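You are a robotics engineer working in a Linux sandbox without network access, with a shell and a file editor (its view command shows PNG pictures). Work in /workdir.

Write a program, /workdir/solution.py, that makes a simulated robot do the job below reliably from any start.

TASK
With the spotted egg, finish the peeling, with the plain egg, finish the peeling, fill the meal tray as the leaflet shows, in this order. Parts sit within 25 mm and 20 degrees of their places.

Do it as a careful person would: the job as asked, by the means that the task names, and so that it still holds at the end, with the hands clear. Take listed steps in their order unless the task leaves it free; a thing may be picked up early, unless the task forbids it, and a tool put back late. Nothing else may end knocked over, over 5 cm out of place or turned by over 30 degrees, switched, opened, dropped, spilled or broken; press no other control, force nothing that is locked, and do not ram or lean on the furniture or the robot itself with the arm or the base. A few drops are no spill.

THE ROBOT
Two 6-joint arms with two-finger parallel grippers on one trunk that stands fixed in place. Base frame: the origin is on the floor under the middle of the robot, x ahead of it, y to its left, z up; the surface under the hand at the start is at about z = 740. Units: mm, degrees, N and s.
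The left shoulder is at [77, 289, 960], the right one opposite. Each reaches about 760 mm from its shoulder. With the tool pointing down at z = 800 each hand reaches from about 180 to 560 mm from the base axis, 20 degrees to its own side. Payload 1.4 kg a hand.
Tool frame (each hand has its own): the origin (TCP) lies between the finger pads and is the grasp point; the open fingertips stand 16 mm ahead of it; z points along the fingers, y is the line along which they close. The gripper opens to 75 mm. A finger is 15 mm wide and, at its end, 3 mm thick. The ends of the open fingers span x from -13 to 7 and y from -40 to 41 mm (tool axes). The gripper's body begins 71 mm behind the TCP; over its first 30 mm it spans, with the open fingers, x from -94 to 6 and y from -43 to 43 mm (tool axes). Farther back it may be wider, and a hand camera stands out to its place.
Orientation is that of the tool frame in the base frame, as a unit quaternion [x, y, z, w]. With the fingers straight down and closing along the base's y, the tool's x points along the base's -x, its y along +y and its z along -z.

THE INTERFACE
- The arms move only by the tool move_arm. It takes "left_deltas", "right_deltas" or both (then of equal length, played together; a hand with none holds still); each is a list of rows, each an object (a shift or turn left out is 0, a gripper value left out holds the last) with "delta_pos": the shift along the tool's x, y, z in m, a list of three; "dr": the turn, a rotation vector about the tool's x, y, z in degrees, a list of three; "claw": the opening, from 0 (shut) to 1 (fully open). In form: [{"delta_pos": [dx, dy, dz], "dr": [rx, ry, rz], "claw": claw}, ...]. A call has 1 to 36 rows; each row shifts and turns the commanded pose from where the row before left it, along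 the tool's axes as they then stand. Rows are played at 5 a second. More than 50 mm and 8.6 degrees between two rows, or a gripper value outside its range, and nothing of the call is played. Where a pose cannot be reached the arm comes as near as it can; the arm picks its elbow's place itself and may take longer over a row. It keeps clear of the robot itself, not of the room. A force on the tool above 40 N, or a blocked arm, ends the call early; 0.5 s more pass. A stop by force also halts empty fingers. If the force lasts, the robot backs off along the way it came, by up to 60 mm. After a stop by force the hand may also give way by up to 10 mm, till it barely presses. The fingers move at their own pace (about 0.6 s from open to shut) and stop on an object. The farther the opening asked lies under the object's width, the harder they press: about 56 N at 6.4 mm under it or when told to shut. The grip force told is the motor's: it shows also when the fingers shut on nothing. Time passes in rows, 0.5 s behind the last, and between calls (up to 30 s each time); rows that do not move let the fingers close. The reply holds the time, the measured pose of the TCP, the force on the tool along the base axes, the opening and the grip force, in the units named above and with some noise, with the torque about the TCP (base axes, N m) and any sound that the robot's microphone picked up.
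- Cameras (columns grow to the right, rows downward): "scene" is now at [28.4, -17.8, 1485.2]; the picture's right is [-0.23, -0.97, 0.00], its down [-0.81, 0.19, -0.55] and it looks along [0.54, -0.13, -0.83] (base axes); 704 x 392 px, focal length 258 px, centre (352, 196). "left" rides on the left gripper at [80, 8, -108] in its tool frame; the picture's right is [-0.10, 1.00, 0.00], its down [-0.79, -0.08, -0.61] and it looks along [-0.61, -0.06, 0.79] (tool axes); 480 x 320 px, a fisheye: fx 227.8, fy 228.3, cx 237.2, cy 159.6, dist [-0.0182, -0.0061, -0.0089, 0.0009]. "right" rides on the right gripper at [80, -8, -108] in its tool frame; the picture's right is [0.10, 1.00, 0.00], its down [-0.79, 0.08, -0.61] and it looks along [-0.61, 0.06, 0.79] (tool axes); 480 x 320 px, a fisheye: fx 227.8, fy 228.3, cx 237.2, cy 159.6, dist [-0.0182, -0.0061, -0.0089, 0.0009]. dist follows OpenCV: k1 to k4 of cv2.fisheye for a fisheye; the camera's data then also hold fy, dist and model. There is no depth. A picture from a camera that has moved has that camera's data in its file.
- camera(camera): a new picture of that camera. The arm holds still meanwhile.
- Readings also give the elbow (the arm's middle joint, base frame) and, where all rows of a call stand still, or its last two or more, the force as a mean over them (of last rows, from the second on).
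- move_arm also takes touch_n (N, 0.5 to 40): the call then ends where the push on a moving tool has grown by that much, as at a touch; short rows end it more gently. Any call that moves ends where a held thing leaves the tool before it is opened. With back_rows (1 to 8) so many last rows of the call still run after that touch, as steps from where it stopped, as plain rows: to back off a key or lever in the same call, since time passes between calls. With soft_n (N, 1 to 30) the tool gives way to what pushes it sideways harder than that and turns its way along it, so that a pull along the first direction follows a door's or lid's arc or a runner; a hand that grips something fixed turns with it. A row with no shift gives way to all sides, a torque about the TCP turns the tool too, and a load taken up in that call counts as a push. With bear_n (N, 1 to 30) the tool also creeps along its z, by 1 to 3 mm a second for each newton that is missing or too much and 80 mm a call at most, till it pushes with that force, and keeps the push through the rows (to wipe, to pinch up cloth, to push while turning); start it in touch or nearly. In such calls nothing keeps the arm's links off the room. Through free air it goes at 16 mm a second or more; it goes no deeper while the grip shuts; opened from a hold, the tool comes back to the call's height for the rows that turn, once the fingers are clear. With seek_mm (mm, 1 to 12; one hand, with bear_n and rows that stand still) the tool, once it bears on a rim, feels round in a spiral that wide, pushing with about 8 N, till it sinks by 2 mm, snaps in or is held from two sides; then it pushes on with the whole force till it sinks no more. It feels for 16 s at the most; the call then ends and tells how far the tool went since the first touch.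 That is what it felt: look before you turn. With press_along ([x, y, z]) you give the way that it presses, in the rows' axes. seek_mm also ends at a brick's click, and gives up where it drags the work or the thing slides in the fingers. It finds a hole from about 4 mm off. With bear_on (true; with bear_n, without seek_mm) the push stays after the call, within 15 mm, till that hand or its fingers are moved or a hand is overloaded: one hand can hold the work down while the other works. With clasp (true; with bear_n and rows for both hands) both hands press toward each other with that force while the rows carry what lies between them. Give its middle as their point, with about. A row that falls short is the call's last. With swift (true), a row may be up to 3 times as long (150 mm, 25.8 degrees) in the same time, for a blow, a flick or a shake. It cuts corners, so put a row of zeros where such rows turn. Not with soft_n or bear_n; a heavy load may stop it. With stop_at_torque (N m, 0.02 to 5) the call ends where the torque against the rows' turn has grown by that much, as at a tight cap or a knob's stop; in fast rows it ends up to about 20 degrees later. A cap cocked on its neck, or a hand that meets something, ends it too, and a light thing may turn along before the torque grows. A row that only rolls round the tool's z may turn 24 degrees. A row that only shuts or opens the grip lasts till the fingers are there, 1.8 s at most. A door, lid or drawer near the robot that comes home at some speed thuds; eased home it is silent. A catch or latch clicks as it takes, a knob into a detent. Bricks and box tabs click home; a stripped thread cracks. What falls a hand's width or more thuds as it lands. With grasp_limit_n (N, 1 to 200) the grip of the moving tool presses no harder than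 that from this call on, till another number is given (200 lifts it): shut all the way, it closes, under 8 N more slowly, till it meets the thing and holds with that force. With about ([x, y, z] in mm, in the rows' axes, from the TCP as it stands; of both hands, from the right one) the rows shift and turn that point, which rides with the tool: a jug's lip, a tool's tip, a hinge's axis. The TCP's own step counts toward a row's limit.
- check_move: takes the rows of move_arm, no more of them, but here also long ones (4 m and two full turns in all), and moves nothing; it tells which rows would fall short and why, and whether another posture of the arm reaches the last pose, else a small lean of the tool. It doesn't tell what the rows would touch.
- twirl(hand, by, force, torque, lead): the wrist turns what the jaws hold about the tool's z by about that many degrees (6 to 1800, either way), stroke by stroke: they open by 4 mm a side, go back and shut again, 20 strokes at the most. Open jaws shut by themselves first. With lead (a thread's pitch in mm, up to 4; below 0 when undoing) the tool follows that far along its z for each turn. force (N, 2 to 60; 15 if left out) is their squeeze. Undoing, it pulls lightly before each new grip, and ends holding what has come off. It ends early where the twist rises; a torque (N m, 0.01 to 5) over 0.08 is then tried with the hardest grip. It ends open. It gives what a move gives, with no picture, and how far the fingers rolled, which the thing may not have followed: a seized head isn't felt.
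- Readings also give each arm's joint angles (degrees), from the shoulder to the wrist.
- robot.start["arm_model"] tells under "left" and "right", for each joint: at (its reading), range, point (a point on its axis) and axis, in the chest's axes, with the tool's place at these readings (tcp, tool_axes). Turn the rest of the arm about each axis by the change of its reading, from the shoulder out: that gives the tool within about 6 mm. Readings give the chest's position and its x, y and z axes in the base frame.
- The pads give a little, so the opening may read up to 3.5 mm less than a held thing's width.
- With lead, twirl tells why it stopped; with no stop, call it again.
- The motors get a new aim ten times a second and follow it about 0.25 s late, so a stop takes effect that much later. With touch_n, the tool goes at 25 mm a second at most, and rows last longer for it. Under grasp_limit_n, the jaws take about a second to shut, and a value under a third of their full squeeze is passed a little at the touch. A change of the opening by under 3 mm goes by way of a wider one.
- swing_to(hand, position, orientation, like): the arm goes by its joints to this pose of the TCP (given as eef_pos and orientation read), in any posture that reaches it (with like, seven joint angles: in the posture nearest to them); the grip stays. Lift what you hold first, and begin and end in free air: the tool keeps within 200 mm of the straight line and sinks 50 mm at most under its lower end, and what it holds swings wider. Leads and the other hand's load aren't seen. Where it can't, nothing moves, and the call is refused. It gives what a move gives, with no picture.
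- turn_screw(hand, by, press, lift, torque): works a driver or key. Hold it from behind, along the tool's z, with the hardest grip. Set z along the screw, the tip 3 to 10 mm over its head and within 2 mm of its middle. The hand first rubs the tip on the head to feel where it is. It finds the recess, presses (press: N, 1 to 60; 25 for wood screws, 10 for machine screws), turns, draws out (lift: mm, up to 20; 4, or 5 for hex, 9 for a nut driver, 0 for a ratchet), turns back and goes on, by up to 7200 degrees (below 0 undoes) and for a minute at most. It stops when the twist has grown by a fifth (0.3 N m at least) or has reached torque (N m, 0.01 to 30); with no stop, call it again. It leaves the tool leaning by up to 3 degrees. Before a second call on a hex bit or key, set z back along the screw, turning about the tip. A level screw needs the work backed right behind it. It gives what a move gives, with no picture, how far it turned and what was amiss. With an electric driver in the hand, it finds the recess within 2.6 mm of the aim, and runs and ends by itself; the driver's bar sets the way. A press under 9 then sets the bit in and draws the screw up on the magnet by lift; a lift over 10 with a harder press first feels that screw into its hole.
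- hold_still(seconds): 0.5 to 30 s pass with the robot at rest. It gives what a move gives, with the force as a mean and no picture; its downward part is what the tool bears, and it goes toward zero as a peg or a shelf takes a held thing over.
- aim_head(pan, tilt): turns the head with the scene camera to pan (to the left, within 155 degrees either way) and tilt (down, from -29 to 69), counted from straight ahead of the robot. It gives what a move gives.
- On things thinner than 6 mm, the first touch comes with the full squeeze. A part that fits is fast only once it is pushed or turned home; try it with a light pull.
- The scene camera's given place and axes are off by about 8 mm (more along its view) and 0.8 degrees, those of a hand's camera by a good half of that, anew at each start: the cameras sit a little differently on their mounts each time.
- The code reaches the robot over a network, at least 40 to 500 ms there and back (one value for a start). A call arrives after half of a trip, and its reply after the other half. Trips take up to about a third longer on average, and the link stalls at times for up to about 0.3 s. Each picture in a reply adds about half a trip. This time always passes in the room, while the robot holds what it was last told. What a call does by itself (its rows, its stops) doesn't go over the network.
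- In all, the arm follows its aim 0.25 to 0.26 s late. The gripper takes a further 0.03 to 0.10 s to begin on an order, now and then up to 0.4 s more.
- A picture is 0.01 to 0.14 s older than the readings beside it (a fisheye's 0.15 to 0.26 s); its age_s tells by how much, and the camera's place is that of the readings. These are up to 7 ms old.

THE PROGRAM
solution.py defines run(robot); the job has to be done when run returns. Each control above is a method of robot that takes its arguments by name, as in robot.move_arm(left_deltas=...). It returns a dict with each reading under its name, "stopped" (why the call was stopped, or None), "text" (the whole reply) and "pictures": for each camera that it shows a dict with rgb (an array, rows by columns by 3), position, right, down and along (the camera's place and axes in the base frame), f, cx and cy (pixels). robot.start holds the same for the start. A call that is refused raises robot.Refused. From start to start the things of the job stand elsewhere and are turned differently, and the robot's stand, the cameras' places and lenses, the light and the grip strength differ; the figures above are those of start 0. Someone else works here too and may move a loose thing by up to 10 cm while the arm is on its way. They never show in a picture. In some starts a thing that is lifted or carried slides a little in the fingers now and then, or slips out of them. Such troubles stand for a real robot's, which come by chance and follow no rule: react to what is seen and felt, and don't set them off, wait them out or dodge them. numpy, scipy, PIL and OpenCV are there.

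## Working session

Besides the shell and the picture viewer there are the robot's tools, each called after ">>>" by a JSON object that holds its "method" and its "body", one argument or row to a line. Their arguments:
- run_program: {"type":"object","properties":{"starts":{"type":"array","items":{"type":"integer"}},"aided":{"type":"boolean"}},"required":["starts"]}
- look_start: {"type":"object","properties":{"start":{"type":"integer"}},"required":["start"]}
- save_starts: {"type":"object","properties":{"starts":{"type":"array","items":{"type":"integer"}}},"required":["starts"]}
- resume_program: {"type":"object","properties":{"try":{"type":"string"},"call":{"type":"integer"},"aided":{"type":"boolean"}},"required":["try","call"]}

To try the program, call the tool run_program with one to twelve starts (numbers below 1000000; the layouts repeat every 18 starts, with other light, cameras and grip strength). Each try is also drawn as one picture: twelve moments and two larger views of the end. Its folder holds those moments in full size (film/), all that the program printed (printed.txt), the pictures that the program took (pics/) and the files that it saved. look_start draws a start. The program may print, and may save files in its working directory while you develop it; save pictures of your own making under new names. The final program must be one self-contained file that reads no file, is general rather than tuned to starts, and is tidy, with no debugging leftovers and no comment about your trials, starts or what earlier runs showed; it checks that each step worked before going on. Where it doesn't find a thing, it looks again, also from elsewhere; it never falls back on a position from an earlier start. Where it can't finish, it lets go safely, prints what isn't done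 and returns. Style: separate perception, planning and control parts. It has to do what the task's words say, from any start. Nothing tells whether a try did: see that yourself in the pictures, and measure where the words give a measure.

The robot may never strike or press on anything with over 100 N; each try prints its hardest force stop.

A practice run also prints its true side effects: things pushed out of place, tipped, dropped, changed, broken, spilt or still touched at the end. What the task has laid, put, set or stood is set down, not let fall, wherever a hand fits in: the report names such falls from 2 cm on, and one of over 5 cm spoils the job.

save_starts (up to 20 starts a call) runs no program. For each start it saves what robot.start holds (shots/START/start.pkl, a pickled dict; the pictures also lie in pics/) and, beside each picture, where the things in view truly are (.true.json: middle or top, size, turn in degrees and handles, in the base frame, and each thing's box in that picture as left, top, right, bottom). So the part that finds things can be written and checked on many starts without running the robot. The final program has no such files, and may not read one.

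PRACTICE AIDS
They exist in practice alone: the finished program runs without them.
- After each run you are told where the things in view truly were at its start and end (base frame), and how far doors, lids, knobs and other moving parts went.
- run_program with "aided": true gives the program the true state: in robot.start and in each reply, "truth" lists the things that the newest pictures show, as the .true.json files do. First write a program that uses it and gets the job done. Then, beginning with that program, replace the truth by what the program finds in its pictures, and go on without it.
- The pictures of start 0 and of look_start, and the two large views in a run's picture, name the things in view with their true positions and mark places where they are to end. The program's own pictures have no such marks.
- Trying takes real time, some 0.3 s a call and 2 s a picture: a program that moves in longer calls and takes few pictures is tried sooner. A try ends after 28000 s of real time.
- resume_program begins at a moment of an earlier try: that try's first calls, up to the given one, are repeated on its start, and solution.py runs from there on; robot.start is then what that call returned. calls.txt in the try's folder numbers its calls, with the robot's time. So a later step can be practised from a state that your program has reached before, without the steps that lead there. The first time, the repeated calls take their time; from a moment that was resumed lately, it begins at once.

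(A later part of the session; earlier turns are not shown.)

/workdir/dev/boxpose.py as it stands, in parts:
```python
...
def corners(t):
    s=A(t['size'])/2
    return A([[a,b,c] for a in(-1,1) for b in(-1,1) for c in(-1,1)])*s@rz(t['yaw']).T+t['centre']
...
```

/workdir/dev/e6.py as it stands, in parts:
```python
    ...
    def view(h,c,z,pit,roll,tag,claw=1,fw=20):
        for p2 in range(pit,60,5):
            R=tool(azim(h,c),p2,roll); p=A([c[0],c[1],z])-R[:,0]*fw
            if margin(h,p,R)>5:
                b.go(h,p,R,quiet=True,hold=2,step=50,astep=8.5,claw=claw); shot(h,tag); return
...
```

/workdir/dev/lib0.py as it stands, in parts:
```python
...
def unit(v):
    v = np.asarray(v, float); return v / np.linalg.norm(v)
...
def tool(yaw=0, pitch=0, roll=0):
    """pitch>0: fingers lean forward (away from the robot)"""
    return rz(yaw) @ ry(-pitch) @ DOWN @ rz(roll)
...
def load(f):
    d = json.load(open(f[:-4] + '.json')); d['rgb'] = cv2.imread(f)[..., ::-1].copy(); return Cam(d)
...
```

View /workdir/tmp/a.png

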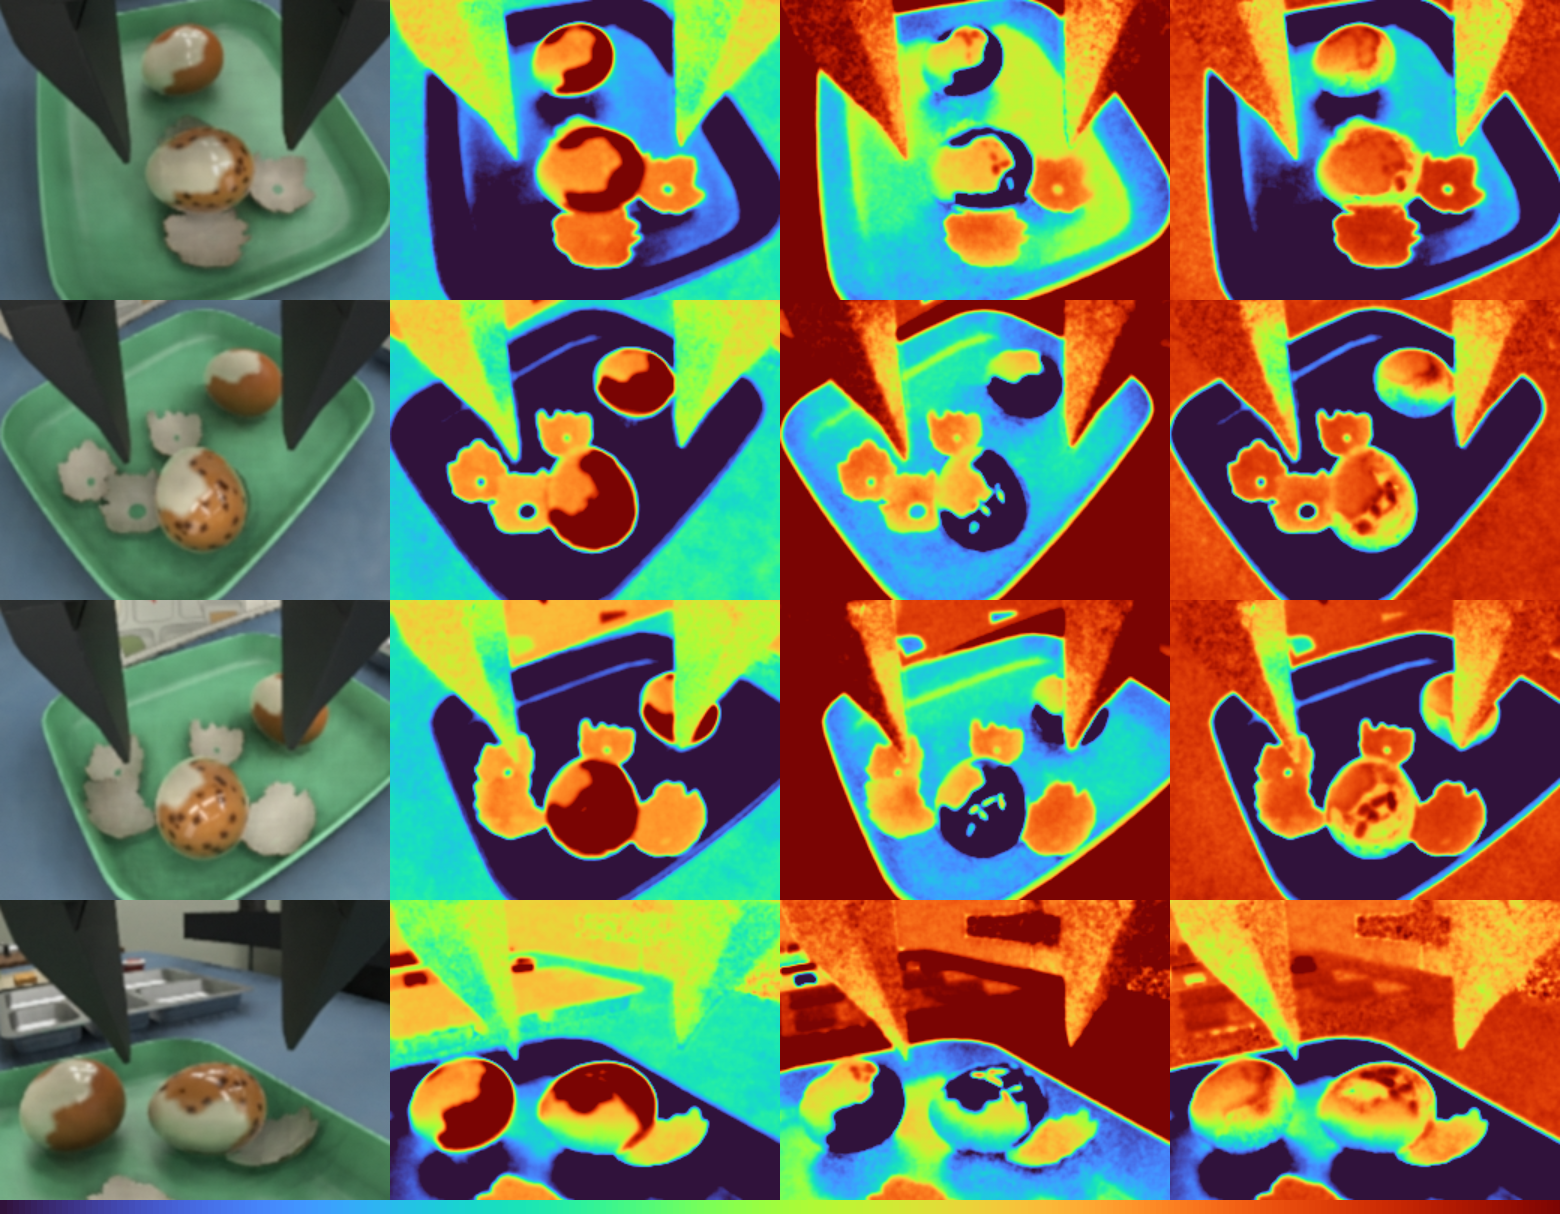

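```bash
cd /workdir && cat > src/b_perception.py <<'E'

# ======================================================================
# Perception
# ======================================================================

TABLE_TINT = np.array([-0.20, 0.21])    # log(red / green), log(blue / green) where steel is neutral
WORK_AREA = np.array([[200.0, -680.0], [920.0, 520.0]])


def camera_pose(picture):
    u, _, vt = np.linalg.svd(np.array([picture['right'], picture['down'], picture['along']], float).T)
    T = shift(picture['position'])
    T[:3, :3] = u @ vt
    return T


def sample(image, pixels):
    """Values of an image at pixel places; zero outside it."""
    return map_coordinates(np.asarray(image, np.float32), [pixels[..., 1], pixels[..., 0]], order=1, cval=0)


class View:
    """One picture with its camera's model and its colours."""

    def __init__(self, picture, pose, tint=TABLE_TINT):
        self.rgb = np.asarray(picture['rgb'])[..., :3]
        self.pose = pose
        self.focal = np.array([picture['f'], picture.get('fy', picture['f'])], float)
        self.centre = np.array([picture['cx'], picture['cy']], float)
        self.fisheye = np.array(picture['dist'], float) if picture.get('model') == 'fisheye' else None
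        smooth = cv2.GaussianBlur(self.rgb.astype(np.float32), (0, 0), 0.6)
        self.brightness = smooth.max(-1)
        logs = np.log(smooth + 6)
        ratios = logs[..., [0, 2]] - logs[..., [1]]
        self.tint = self._table_tint(ratios, tint)
        self.red, self.blue = np.moveaxis(ratios - self.tint + TABLE_TINT, -1, 0)
        black = (self.brightness < 12) | ((self.brightness < 50) & (np.hypot(self.red, self.blue) < 0.14))
        self.seen = cv2.dilate(black.astype(np.uint8), np.ones((3, 3))) == 0

    def _table_tint(self, ratios, fallback):
        """The table's colour in this picture, which gives the white balance."""
        rows, columns = (grid.astype(int) for grid in combinations(*(np.arange(0, n, 4) for n in ratios.shape[:2])))
        pixels = np.c_[columns, rows]
        ground = self.on_plane(pixels, TABLE_Z)[:, :2]
        usable = ((ground > WORK_AREA[0]) & (ground < WORK_AREA[1])).all(1) & (self.brightness[rows, columns] > 40)
        colours = ratios[rows, columns][usable]
        blueness = colours[:, 1] - colours[:, 0]
        blueness[colours[:, 1] < -0.04] = 0
        if np.sum(blueness > 0.18) < 120:
            return fallback
        return np.median(colours[blueness > np.percentile(blueness[blueness > 0.18], 80) - 0.06], 0)

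    def _distort(self, angle):
        return 1 + np.polyval(np.r_[self.fisheye[::-1], 0], angle ** 2)

    def project(self, points):
        local = (points - at(self.pose)) @ self.pose[:3, :3]
        if self.fisheye is None:
            return local[..., :2] / np.maximum(local[..., 2:], 1e-3) * self.focal + self.centre
        angle = np.minimum(np.arctan2(norm(local[..., :2]), local[..., 2]), 1.5)
        return unit(local[..., :2]) * (angle * self._distort(angle))[..., None] * self.focal + self.centre

    def rays(self, pixels):
        plane = (pixels - self.centre) / self.focal
        if self.fisheye is None:
            local = unit(np.concatenate([plane, np.ones_like(plane[..., :1])], -1))
        else:
            angle = norm(plane)
            for _ in range(6):
                angle = norm(plane) / self._distort(angle)
            local = np.concatenate([unit(plane) * np.sin(angle)[..., None], np.cos(angle)[..., None]], -1)
        return local @ self.pose[:3, :3].T

    def along_to_plane(self, directions, z):
        return at(self.pose) + directions * (z - at(self.pose)[2]) / np.minimum(directions[..., 2:], -1e-3)

    def on_plane(self, pixels, z):
        return self.along_to_plane(self.rays(pixels), z)

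    def hide(self, points, margin=2):
        """Mark what lies behind a convex body as not seen."""
        mask = np.zeros(self.seen.shape, np.uint8)
        cv2.fillPoly(mask, [np.round(self.project(silhouette(self, points)[0])).astype(np.int32)], 1)
        self.seen = self.seen & (cv2.dilate(mask, np.ones((2 * margin + 1,) * 2)) == 0)

    @cached_property
    def orange(self):
        return (ramp(self.red - self.blue, 0.25, 0.7) * ramp(self.red, 0.0, 0.14)
                * ramp(self.red + self.blue, 0.45, 0.25))

    @cached_property
    def pale(self):
        return ramp(self.red, -0.24, -0.1) * ramp(self.blue, 0.1, 0.04) * (1 - self.orange)

    def colour_of(self, kind):
        """How well each pixel's colour suits a kind, from 0 to 1."""
        red, blue = self.red, self.blue
        if kind is TRAY:
            return ramp(np.hypot(red, blue), 0.27, 0.05)
        if kind is PLATTER:
            return ramp(np.hypot(red - 0.07, blue + 0.13), 0.27, 0.05)
        if kind is DISH:
            return ramp(red + blue, -0.05, -0.45) * ramp(red - blue, 0.2, 0.05)
        if kind is ROLL:
            return ramp(red + blue, -0.08, -0.5) * ramp(red, 0.14, 0.02) * ramp(red - blue, -0.05, 0.15)
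        if kind is TUB:
            return ramp(red + blue, 0.08, 0.7)
        if kind is EGG:
            return self.orange + 0.65 * self.pale * ramp(blue, 0.0, -0.09)
        return self.orange


# ---------------------------------------------------------------- outlines

def silhouette(view, points, spacing=3.0):
    """Evenly spaced points on the silhouette of a convex body, and its direction there."""
    offsets = points - at(view.pose)
    ahead = unit(unit(offsets).mean(0))
    across = unit(np.cross(ahead, np.eye(3)[np.argmin(abs(ahead))]))
    flat = np.c_[offsets @ across, offsets @ np.cross(ahead, across)] / np.maximum(offsets @ ahead, 1.0)[:, None]
    hull = cv2.convexHull((flat * 1000).astype(np.float32), returnPoints=False)[:, 0]
    return along_loop(points[hull], spacing)


def along_loop(corners, spacing):
    loop = np.vstack([corners, corners[:1]])
    run = np.r_[0, np.cumsum(norm(np.diff(loop, axis=0)))]
    stations = np.linspace(0, run[-1], max(24, int(run[-1] / spacing)), endpoint=False)

    def point(where):
        return np.stack([np.interp(where % run[-1], run, column) for column in loop.T], -1)

    return point(stations), unit(point(stations + 1.5) - point(stations - 1.5))


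def image_normals(view, points, directions, inside):
    """Pixels of points on an edge, and the unit normals there that lead away from `inside`."""
    pixels = view.project(points)
    tangents = unit(view.project(points + directions) - pixels)
    normals = np.c_[tangents[:, 1], -tangents[:, 0]]
    away = pixels - view.project(points + 2 * unit(inside - points))
    return pixels, normals * np.where(dot(normals, away) < 0, -1, 1)[:, None]


def find_steps(image, seen, pixels, normals, reach, least, either_way=False):
    """Along each normal, the place where the image falls most steeply; and which places count."""
    offsets = np.arange(-reach - 2.5, reach + 2.6, 0.5)
    line = pixels[:, None] + normals[:, None] * offsets[:, None]
    kernel = np.array([1, 2, 2, 2, 0, -2, -2, -2, -1]) / 7
    window = np.lib.stride_tricks.sliding_window_view
    fall = window(sample(image, line), len(kernel), axis=1) @ kernel
    fall = abs(fall) if either_way else fall
    fall[~window(sample(seen, line) > 0.99, len(kernel), axis=1).all(-1)] = np.nan
    offsets = offsets[4:-4]
    peak = np.nan_to_num(fall * (1 - 0.3 * (offsets / reach) ** 2)).argmax(1).clip(1, len(offsets) - 2)
    before, top, after = (fall[np.arange(len(pixels)), peak + k] for k in (-1, 0, 1))
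    found = (top > least) & (top > 0.95 * before) & (top > 0.95 * after)
    fine = np.nan_to_num(0.25 * (before - after) / np.minimum(before - 2 * top + after, -1e-6)).clip(-0.5, 0.5)
    return pixels + normals * (offsets[peak] + fine)[:, None], found


def tray_seams(pose):
    """Points, directions and middles of the edges of the tray's compartments."""
    for x, y, length, width in COMPARTMENTS:
        loop = rounded_rectangle(length, width, COMPARTMENT_RADIUS, TRAY.half[2]) + [x, y, 0]
        loop = transform(pose, loop)
        yield (*along_loop(loop, 8.0), loop.mean(0))


def fit_outline(view, kind, guess, spread, reaches=(7, 4, 2.5, 2)):
    """Move a guessed pose until the kind's outline lies on the picture's edges.

    `spread` holds the likely errors of the guess (three shifts, three turns). Returns the pose,
    the share of the visible outline that lies on an edge, and the share that is visible.
    """
    colour = view.colour_of(kind)
    step = np.zeros(6)
    for reach in reaches:
        pose = nudged(guess, step)
        body = transform(pose, kind.outline)
        points, directions = silhouette(view, body, max(2.5, kind.size[0] / 55))
        pixels, normals = image_normals(view, points, directions, body.mean(0))
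        visible = np.minimum(sample(view.seen, pixels - 3 * normals), sample(view.seen, pixels + 3 * normals)) > 0.99
        edges, found = find_steps(colour, view.seen, pixels, normals, reach, 0.15)
        parts = [(points[found], edges[found], normals[found])]
        if kind is TRAY and reach <= 4:
            for points, directions, middle in tray_seams(pose):
                pixels, normals = image_normals(view, points, directions, middle)
                edges, good = find_steps(np.log(view.brightness + 6), view.seen, pixels, normals, reach, 0.06, True)
                parts.append((points[good], edges[good], normals[good]))
        points, edges, normals = (np.vstack(column) for column in zip(*parts))
        local = transform(inverse(pose), points)
        softness = max(0.6, reach / 4)

        def misses(trial):
            return dot(view.project(transform(nudged(guess, trial), local)) - edges, normals)

        def cost(trial):
            miss = misses(trial) / softness
            return np.r_[np.sign(miss) * np.sqrt(np.log1p(miss ** 2)) * 0.6, trial / spread]

        step = least_squares(cost, step, max_nfev=12).x
    agreeing = np.sum(abs(misses(step)[:found.sum()]) < 1.3)
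    return nudged(guess, step), min(1.0, agreeing / max(visible.sum(), 1)), visible.mean()


# ---------------------------------------------------------------- searching

def ground_grid(middle, reach, cell):
    """Points on a level grid about `middle`; rows run along x and columns along y."""
    xs, ys = (np.arange(-int(r / cell), int(r / cell) + 1) * cell for r in np.broadcast_to(reach, 2))
    return middle + np.stack(np.meshgrid(xs, ys, [0], indexing='ij'), -1)[:, :, 0]


def footprint(view, body, grid):
    """Mask of the grid points that a convex body covers in the picture."""
    cell = grid[1, 0, 0] - grid[0, 0, 0]
    shadow = (view.along_to_plane(unit(body - at(view.pose)), grid[0, 0, 2]) - grid[0, 0])[:, 1::-1] / cell
    mask = np.zeros(grid.shape[:2], np.uint8)
    cv2.fillConvexPoly(mask, cv2.convexHull(np.round(shadow.clip(-999, 999) * 16).astype(np.int32)), 1, shift=4)
    return mask


def correlate(image, template):
    return cv2.filter2D(image.astype(np.float32), -1, template.astype(np.float32), borderType=cv2.BORDER_CONSTANT)


def search(view, kind, middle, reach, most=4):
    """Level poses within `reach` of `middle` whose silhouette has the kind's colour, best first."""
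    cell = 4.0 if kind.size[0] > 150 else 2.0
    radius = 1.25 * np.hypot(*kind.half[:2]) + 18
    grid = ground_grid(middle, np.add(reach, radius), cell)
    pixels = view.project(grid)
    seen = sample(view.seen, pixels)
    colour = sample(view.colour_of(kind), pixels) * seen
    patch = ground_grid(middle, radius, cell)
    yaws = np.arange(0, min(kind.period, 180), 5 if kind.size[0] > 150 else 10) if kind.period else [0]
    scores = []
    for yaw in yaws:
        inside = footprint(view, transform(level(middle, yaw), kind.outline), patch)
        ring = cv2.dilate(inside, np.ones((7, 7))) - cv2.dilate(inside, np.ones((3, 3)))
        scores.append(correlate(2 * colour - seen, inside / inside.sum())
                      - 0.7 * correlate(colour, ring / ring.sum()))
    best = np.where((abs(grid - middle)[..., :2] <= reach).all(-1), np.max(scores, 0), -1)
    hits = []
    while len(hits) < most and best.max() > 0.05:
        spot = np.unravel_index(best.argmax(), best.shape)
        pose = level(grid[spot], yaws[np.argmax([score[spot] for score in scores])])
        hits.append((float(best[spot]), pose))
        best[(abs(transform(inverse(pose), grid)) < 1.3 * kind.half).all(-1)] = -1
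    return hits


# ---------------------------------------------------------------- the hand in its own camera

# Corners of an open finger's silhouette near its tip (tool frame): apex, inner edge, outer edge.
FINGER_EDGES = np.array([[10.7, 36.25, 20.0], [-11.0, 37.0, 4.0], [5.0, 46.9, -11.1]])


def mount_error(view, tool):
    """The step (base axes) from the camera's given pose to its true one, judged by where the
    open fingers appear; None if they can't be made out."""
    share = np.linspace(0.33, 1, 12)[:, None]
    lines = [(apex + share * (end - apex), np.tile(unit(end - apex), (12, 1)), apex + share * (other - apex))
             for apex, inner, outer in (transform(tool, FINGER_EDGES * [1, side, 1]) for side in (1, -1))
             for end, other in ((inner, outer), (outer, inner))]
    points, directions, inside = (np.vstack(column) for column in zip(*lines))
    normals = image_normals(view, points, directions, inside)[1]
    darkness = -np.log(view.brightness + 10)
    shifts = np.stack(combinations(*[np.arange(-15, 15.1, 1.5)] * 2, np.arange(-24, 24.1, 4)), -1)
    shifts = shifts @ view.pose[:3, :3].T
    pixels = view.project(points - shifts[:, None])
    contrast = sample(darkness, pixels - 1.5 * normals) - sample(darkness, pixels + 2 * normals)
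    step = np.r_[shifts[contrast.clip(-0.3, 0.3).sum(1).argmax()], 0, 0, 0]

    def finger_pixels(trial):
        return view.project(transform(view.pose @ inverse(nudged(view.pose, trial)), points))

    for reach in (2.5, 1.5):
        edges, found = find_steps(-view.brightness, np.ones_like(darkness), finger_pixels(step), normals, reach, 4)
        fit = least_squares(lambda trial: np.r_[dot(finger_pixels(trial) - edges, normals)[found], trial[3:] / 0.4],
                            step, loss='cauchy', f_scale=0.5)
        step = fit.x
    return step if np.sum(abs(fit.fun[:-3]) < 0.6) > 0.7 * len(points) else None


def hide_hand(view, tool, opening):
    """Mark what the hand's own fingers and body cover."""
    finger = np.array([[8, -0.8, 17], [8, 3, 17], [-8, -0.5, 12], [-70, 0, -36], [8, 0, -60], [8, 30, -52],
                       [8, 33, -62]]) + opening / 2 * Y
    for side in (1, -1):
        view.hide(transform(tool, finger * [1, side, 1]))
    view.hide(transform(tool, np.stack(combinations([-94, 9], [-46, 46], [-110, -57]), -1)))

E
cat > dev/off.py <<'E'
# offline helpers
import pickle,json,glob,sys,time
for _f in sorted(glob.glob('/workdir/src/[a-e]_*.py')): exec(compile(open(_f).read(),_f,'exec'))
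np.set_printoptions(precision=1,suppress=True,linewidth=170)
KIND={'spotted egg':EGG,'plain egg':EGG,'steel meal tray':TRAY,'rice cake roll':ROLL,'fried tempeh':TEMPEH,'chilli sauce tub':TUB,'tangerine':TANGERINE,'green peeling dish':DISH,'serving platter':PLATTER}
def readpose(r,h):
    T=shift(r[h+'_eef_pos']); T[:3,:3]=Rotation.from_quat(r[h+'_orientation']).as_matrix(); return T
def truepose(t): return level(np.array(t['centre'],float),t['yaw'])
def draw(im,view,kind,pose,col=(0,255,255),k=1):
    for q in view.project(silhouette(view,transform(pose,kind.outline),3 if kind.size[0]<150 else 8)[0]):
        cv2.circle(im,tuple(np.round((q+.5)*k-.5).astype(int)),0 if k<2 else 1,col,-1)
def sheet(ims,cols,out='/workdir/tmp/a.png'):
    H=max(i.shape[0] for i in ims);W=max(i.shape[1] for i in ims)
    ims=[cv2.copyMakeBorder(np.ascontiguousarray(i),0,H-i.shape[0],0,W-i.shape[1],0) for i in ims]
    while len(ims)%cols: ims.append(ims[0]*0)
    cv2.imwrite(out,np.vstack([np.hstack(ims[i:i+cols]) for i in range(0,len(ims),cols)]))
E
cat > tmp/t.py <<'E'
exec(open('/workdir/dev/off.py').read())
ims=[]; NU,NV=120,180; acc={}
for s in (1,2,3,5,13):
    D=pickle.load(open(f'runs/012_start{s}/log.pkl','rb')); TT={t['name']:t for t in D['things']}; M={}
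    for i,l in enumerate(D['log'][1:]):
        h=l['cam']; tool=readpose(l['read'],h); v=View(l['pic'],camera_pose(l['pic']))
        if h not in M: M[h]=inverse(tool)@nudged(v.pose,mount_error(v,tool))
        if l['tag'] not in('dish','tray'): continue
        v.pose=tool@M[h]; hide_hand(v,tool,l['read'][h+'_opening'])
        name='green peeling dish' if l['tag']=='dish' else 'steel meal tray'; kind=KIND[name]; tp=truepose(TT[name])
        t0=time.time(); hits=search(v,kind,at(tp),100,1); t1=time.time()
        g=hits[0][1] if hits else tp
        if kind is TRAY and abs(wrap(yaw_of(g)-yaw_of(tp)))>90: g=g@turn(Z,180)
        P,q,vis=fit_outline(v,kind,g,np.array([15,15,6,3,3,6]),(14,8,4,2.5,2))
        if kind is DISH and abs(wrap(yaw_of(P)-yaw_of(tp)))>90: P=P@turn(Z,180)
        corr=tp@inverse(P)
        print(s,h,l['tag'],'hit %.2f'%(hits[0][0] if hits else -1),(at(g)-at(tp))[:2],'q %.2f vis %.2f'%(q,vis),step_between(tool,corr@tool),'t %.2f %.2f'%(t1-t0,time.time()-t1),v.tint*10) if s in(1,13) or q<.85 else 0
        if s==13:
            im=v.rgb[...,::-1].copy(); im[~v.seen]=im[~v.seen]//2+[60,0,60]; draw(im,v,kind,P); ims.append(im[::-1,::-1])
        if kind is DISH:
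            v.pose=corr@v.pose
            for n in('spotted egg','plain egg'):
                E=truepose(TT[n]); ph,th=np.meshgrid(np.linspace(0,np.pi,NU),np.radians(np.linspace(-180,180,NV)),indexing='ij')
                r=22.25*np.sin(ph)*(1-.1*np.cos(ph)); Q=np.stack([28.5*np.cos(ph),r*np.sin(th),r*np.cos(th)],-1); W=transform(E,Q); N=unit((Q/EGG.half**2)@E[:3,:3].T)
                w=np.clip(dot(N,unit(at(v.pose)-W))-.25,0,1)**2*sample(v.seen,v.project(W)); a=acc.setdefault(n,[0,0]); a[0]=a[0]+w[...,None]*np.stack([sample(v.rgb[...,k],v.project(W)) for k in(2,1,0)],-1); a[1]=a[1]+w
sheet([cv2.resize(i,None,fx=.8,fy=.8) for i in ims],4)
sheet([cv2.resize((a[0]/(a[1][...,None]+1e-6)).astype(np.uint8),(720,360)) for a in acc.values()],2,'tmp/b.png')
E
python tmp/t.py
```

```text
1 left dish hit 0.51 [-4. -8.] q 1.00 vis 0.65 [ 1.9 -0.1 -1.5  1.4 -0.3 -1.3] t 0.22 0.08 [-1.8  1.3]
1 left dish hit 0.58 [-4. -4.] q 1.00 vis 0.63 [ 1.7 -1.7 -0.9  1.3 -0.4 -1.6] t 0.21 0.08 [-1.7  1.3]
1 left dish hit 0.47 [0. 4.] q 0.99 vis 0.55 [ 0.8 -2.8 -0.8  0.5 -1.  -1.5] t 0.21 0.08 [-1.7  1.2]
1 left dish hit 0.56 [-4.  0.] q 1.00 vis 0.61 [ 1.2 -3.7 -0.8  0.9 -0.9 -1.7] t 0.23 0.08 [-1.7  1.2]
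1 left dish hit 0.56 [ 4. -4.] q 1.00 vis 0.59 [-0.9 -0.3 -1.4  1.   0.2 -1.9] t 0.20 0.07 [-1.7  1.2]
1 left tray hit 0.56 [ -8. -12.] q 1.00 vis 0.54 [ 2.6 -0.8 -2.7  2.  -1.3 -0.5] t 0.27 0.12 [-1.7  1.3]
1 left tray hit 0.66 [-8. -4.] q 0.96 vis 0.55 [ 2.9 -0.6 -1.8  1.4 -1.2 -0.8] t 0.27 0.14 [-1.6  1.3]
1 right tray hit 0.71 [12.  0.] q 1.00 vis 0.64 [ 2.7 -5.1 -3.2  1.4  2.5 -4.4] t 0.28 0.13 [-1.8  1.4]
1 right tray hit 0.62 [4. 0.] q 1.00 vis 0.53 [ 5.  -6.1 -2.2  1.1  2.5 -4.1] t 0.28 0.13 [-1.8  1.4]
1 right tray hit 0.63 [16. 16.] q 1.00 vis 0.55 [-0.5 -9.6 -6.4  1.4  3.8 -4.2] t 0.27 0.13 [-1.7  1.3]
1 right tray hit 0.60 [36. -4.] q 1.00 vis 0.62 [ 1.7 -5.3 -6.7  2.8  3.5 -2.2] t 0.28 0.15 [-1.8  1.4]
13 left dish hit 0.46 [-4.  4.] q 1.00 vis 0.63 [ 2.7  2.  -1.4 -1.3 -0.2  0.4] t 0.28 0.10 [-2.1  1.1]
13 left dish hit 0.53 [-4.  0.] q 1.00 vis 0.60 [ 2.8  2.7 -1.5 -1.4 -0.   0.5] t 0.29 0.16 [-2.1  1.1]
13 left dish hit 0.46 [0. 0.] q 1.00 vis 0.47 [ 0.   2.3 -2.  -0.8 -0.1  0.8] t 0.29 0.12 [-2.   1.1]
13 left dish hit 0.54 [0. 4.] q 0.96 vis 0.61 [-0.9 -1.4 -2.1 -1.2 -1.1  0.2] t 0.29 0.16 [-2.1  1.1]
13 left dish hit 0.50 [-4.  0.] q 1.00 vis 0.54 [ 1.3  1.9 -0.1 -1.4 -0.5  0.5] t 0.30 0.14 [-2.  1.]
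13 left tray hit 0.61 [0. 0.] q 1.00 vis 0.58 [ 1.   0.9 -1.1 -0.8  0.3  0.1] t 0.38 0.16 [-2.1  1.1]
13 left tray hit 0.64 [0. 4.] q 1.00 vis 0.61 [ 0.6  1.1 -1.6 -0.7  0.2  0.2] t 0.40 0.13 [-2.   1.1]
13 right tray hit 0.51 [-4. 24.] q 1.00 vis 0.56 [ 5.  -2.5 -4.5 -3.  -0.5  2.4] t 0.28 0.13 [-2.2  1.1]
13 right tray hit 0.71 [ 8. 12.] q 1.00 vis 0.56 [-0.7 -3.9 -5.6 -2.2  0.1  3.4] t 0.31 0.13 [-2.1  1.1]
13 right tray hit 0.76 [ 4. 16.] q 0.95 vis 0.59 [-0.2 -7.5 -4.  -2.  -0.4  3. ] t 0.27 0.16 [-2.1  1.1]
13 right tray hit 0.62 [12. 12.] q 1.00 vis 0.57 [-0.1 -5.6 -4.5 -2.7  1.1  3. ] t 0.28 0.13 [-2.   1.1]
```

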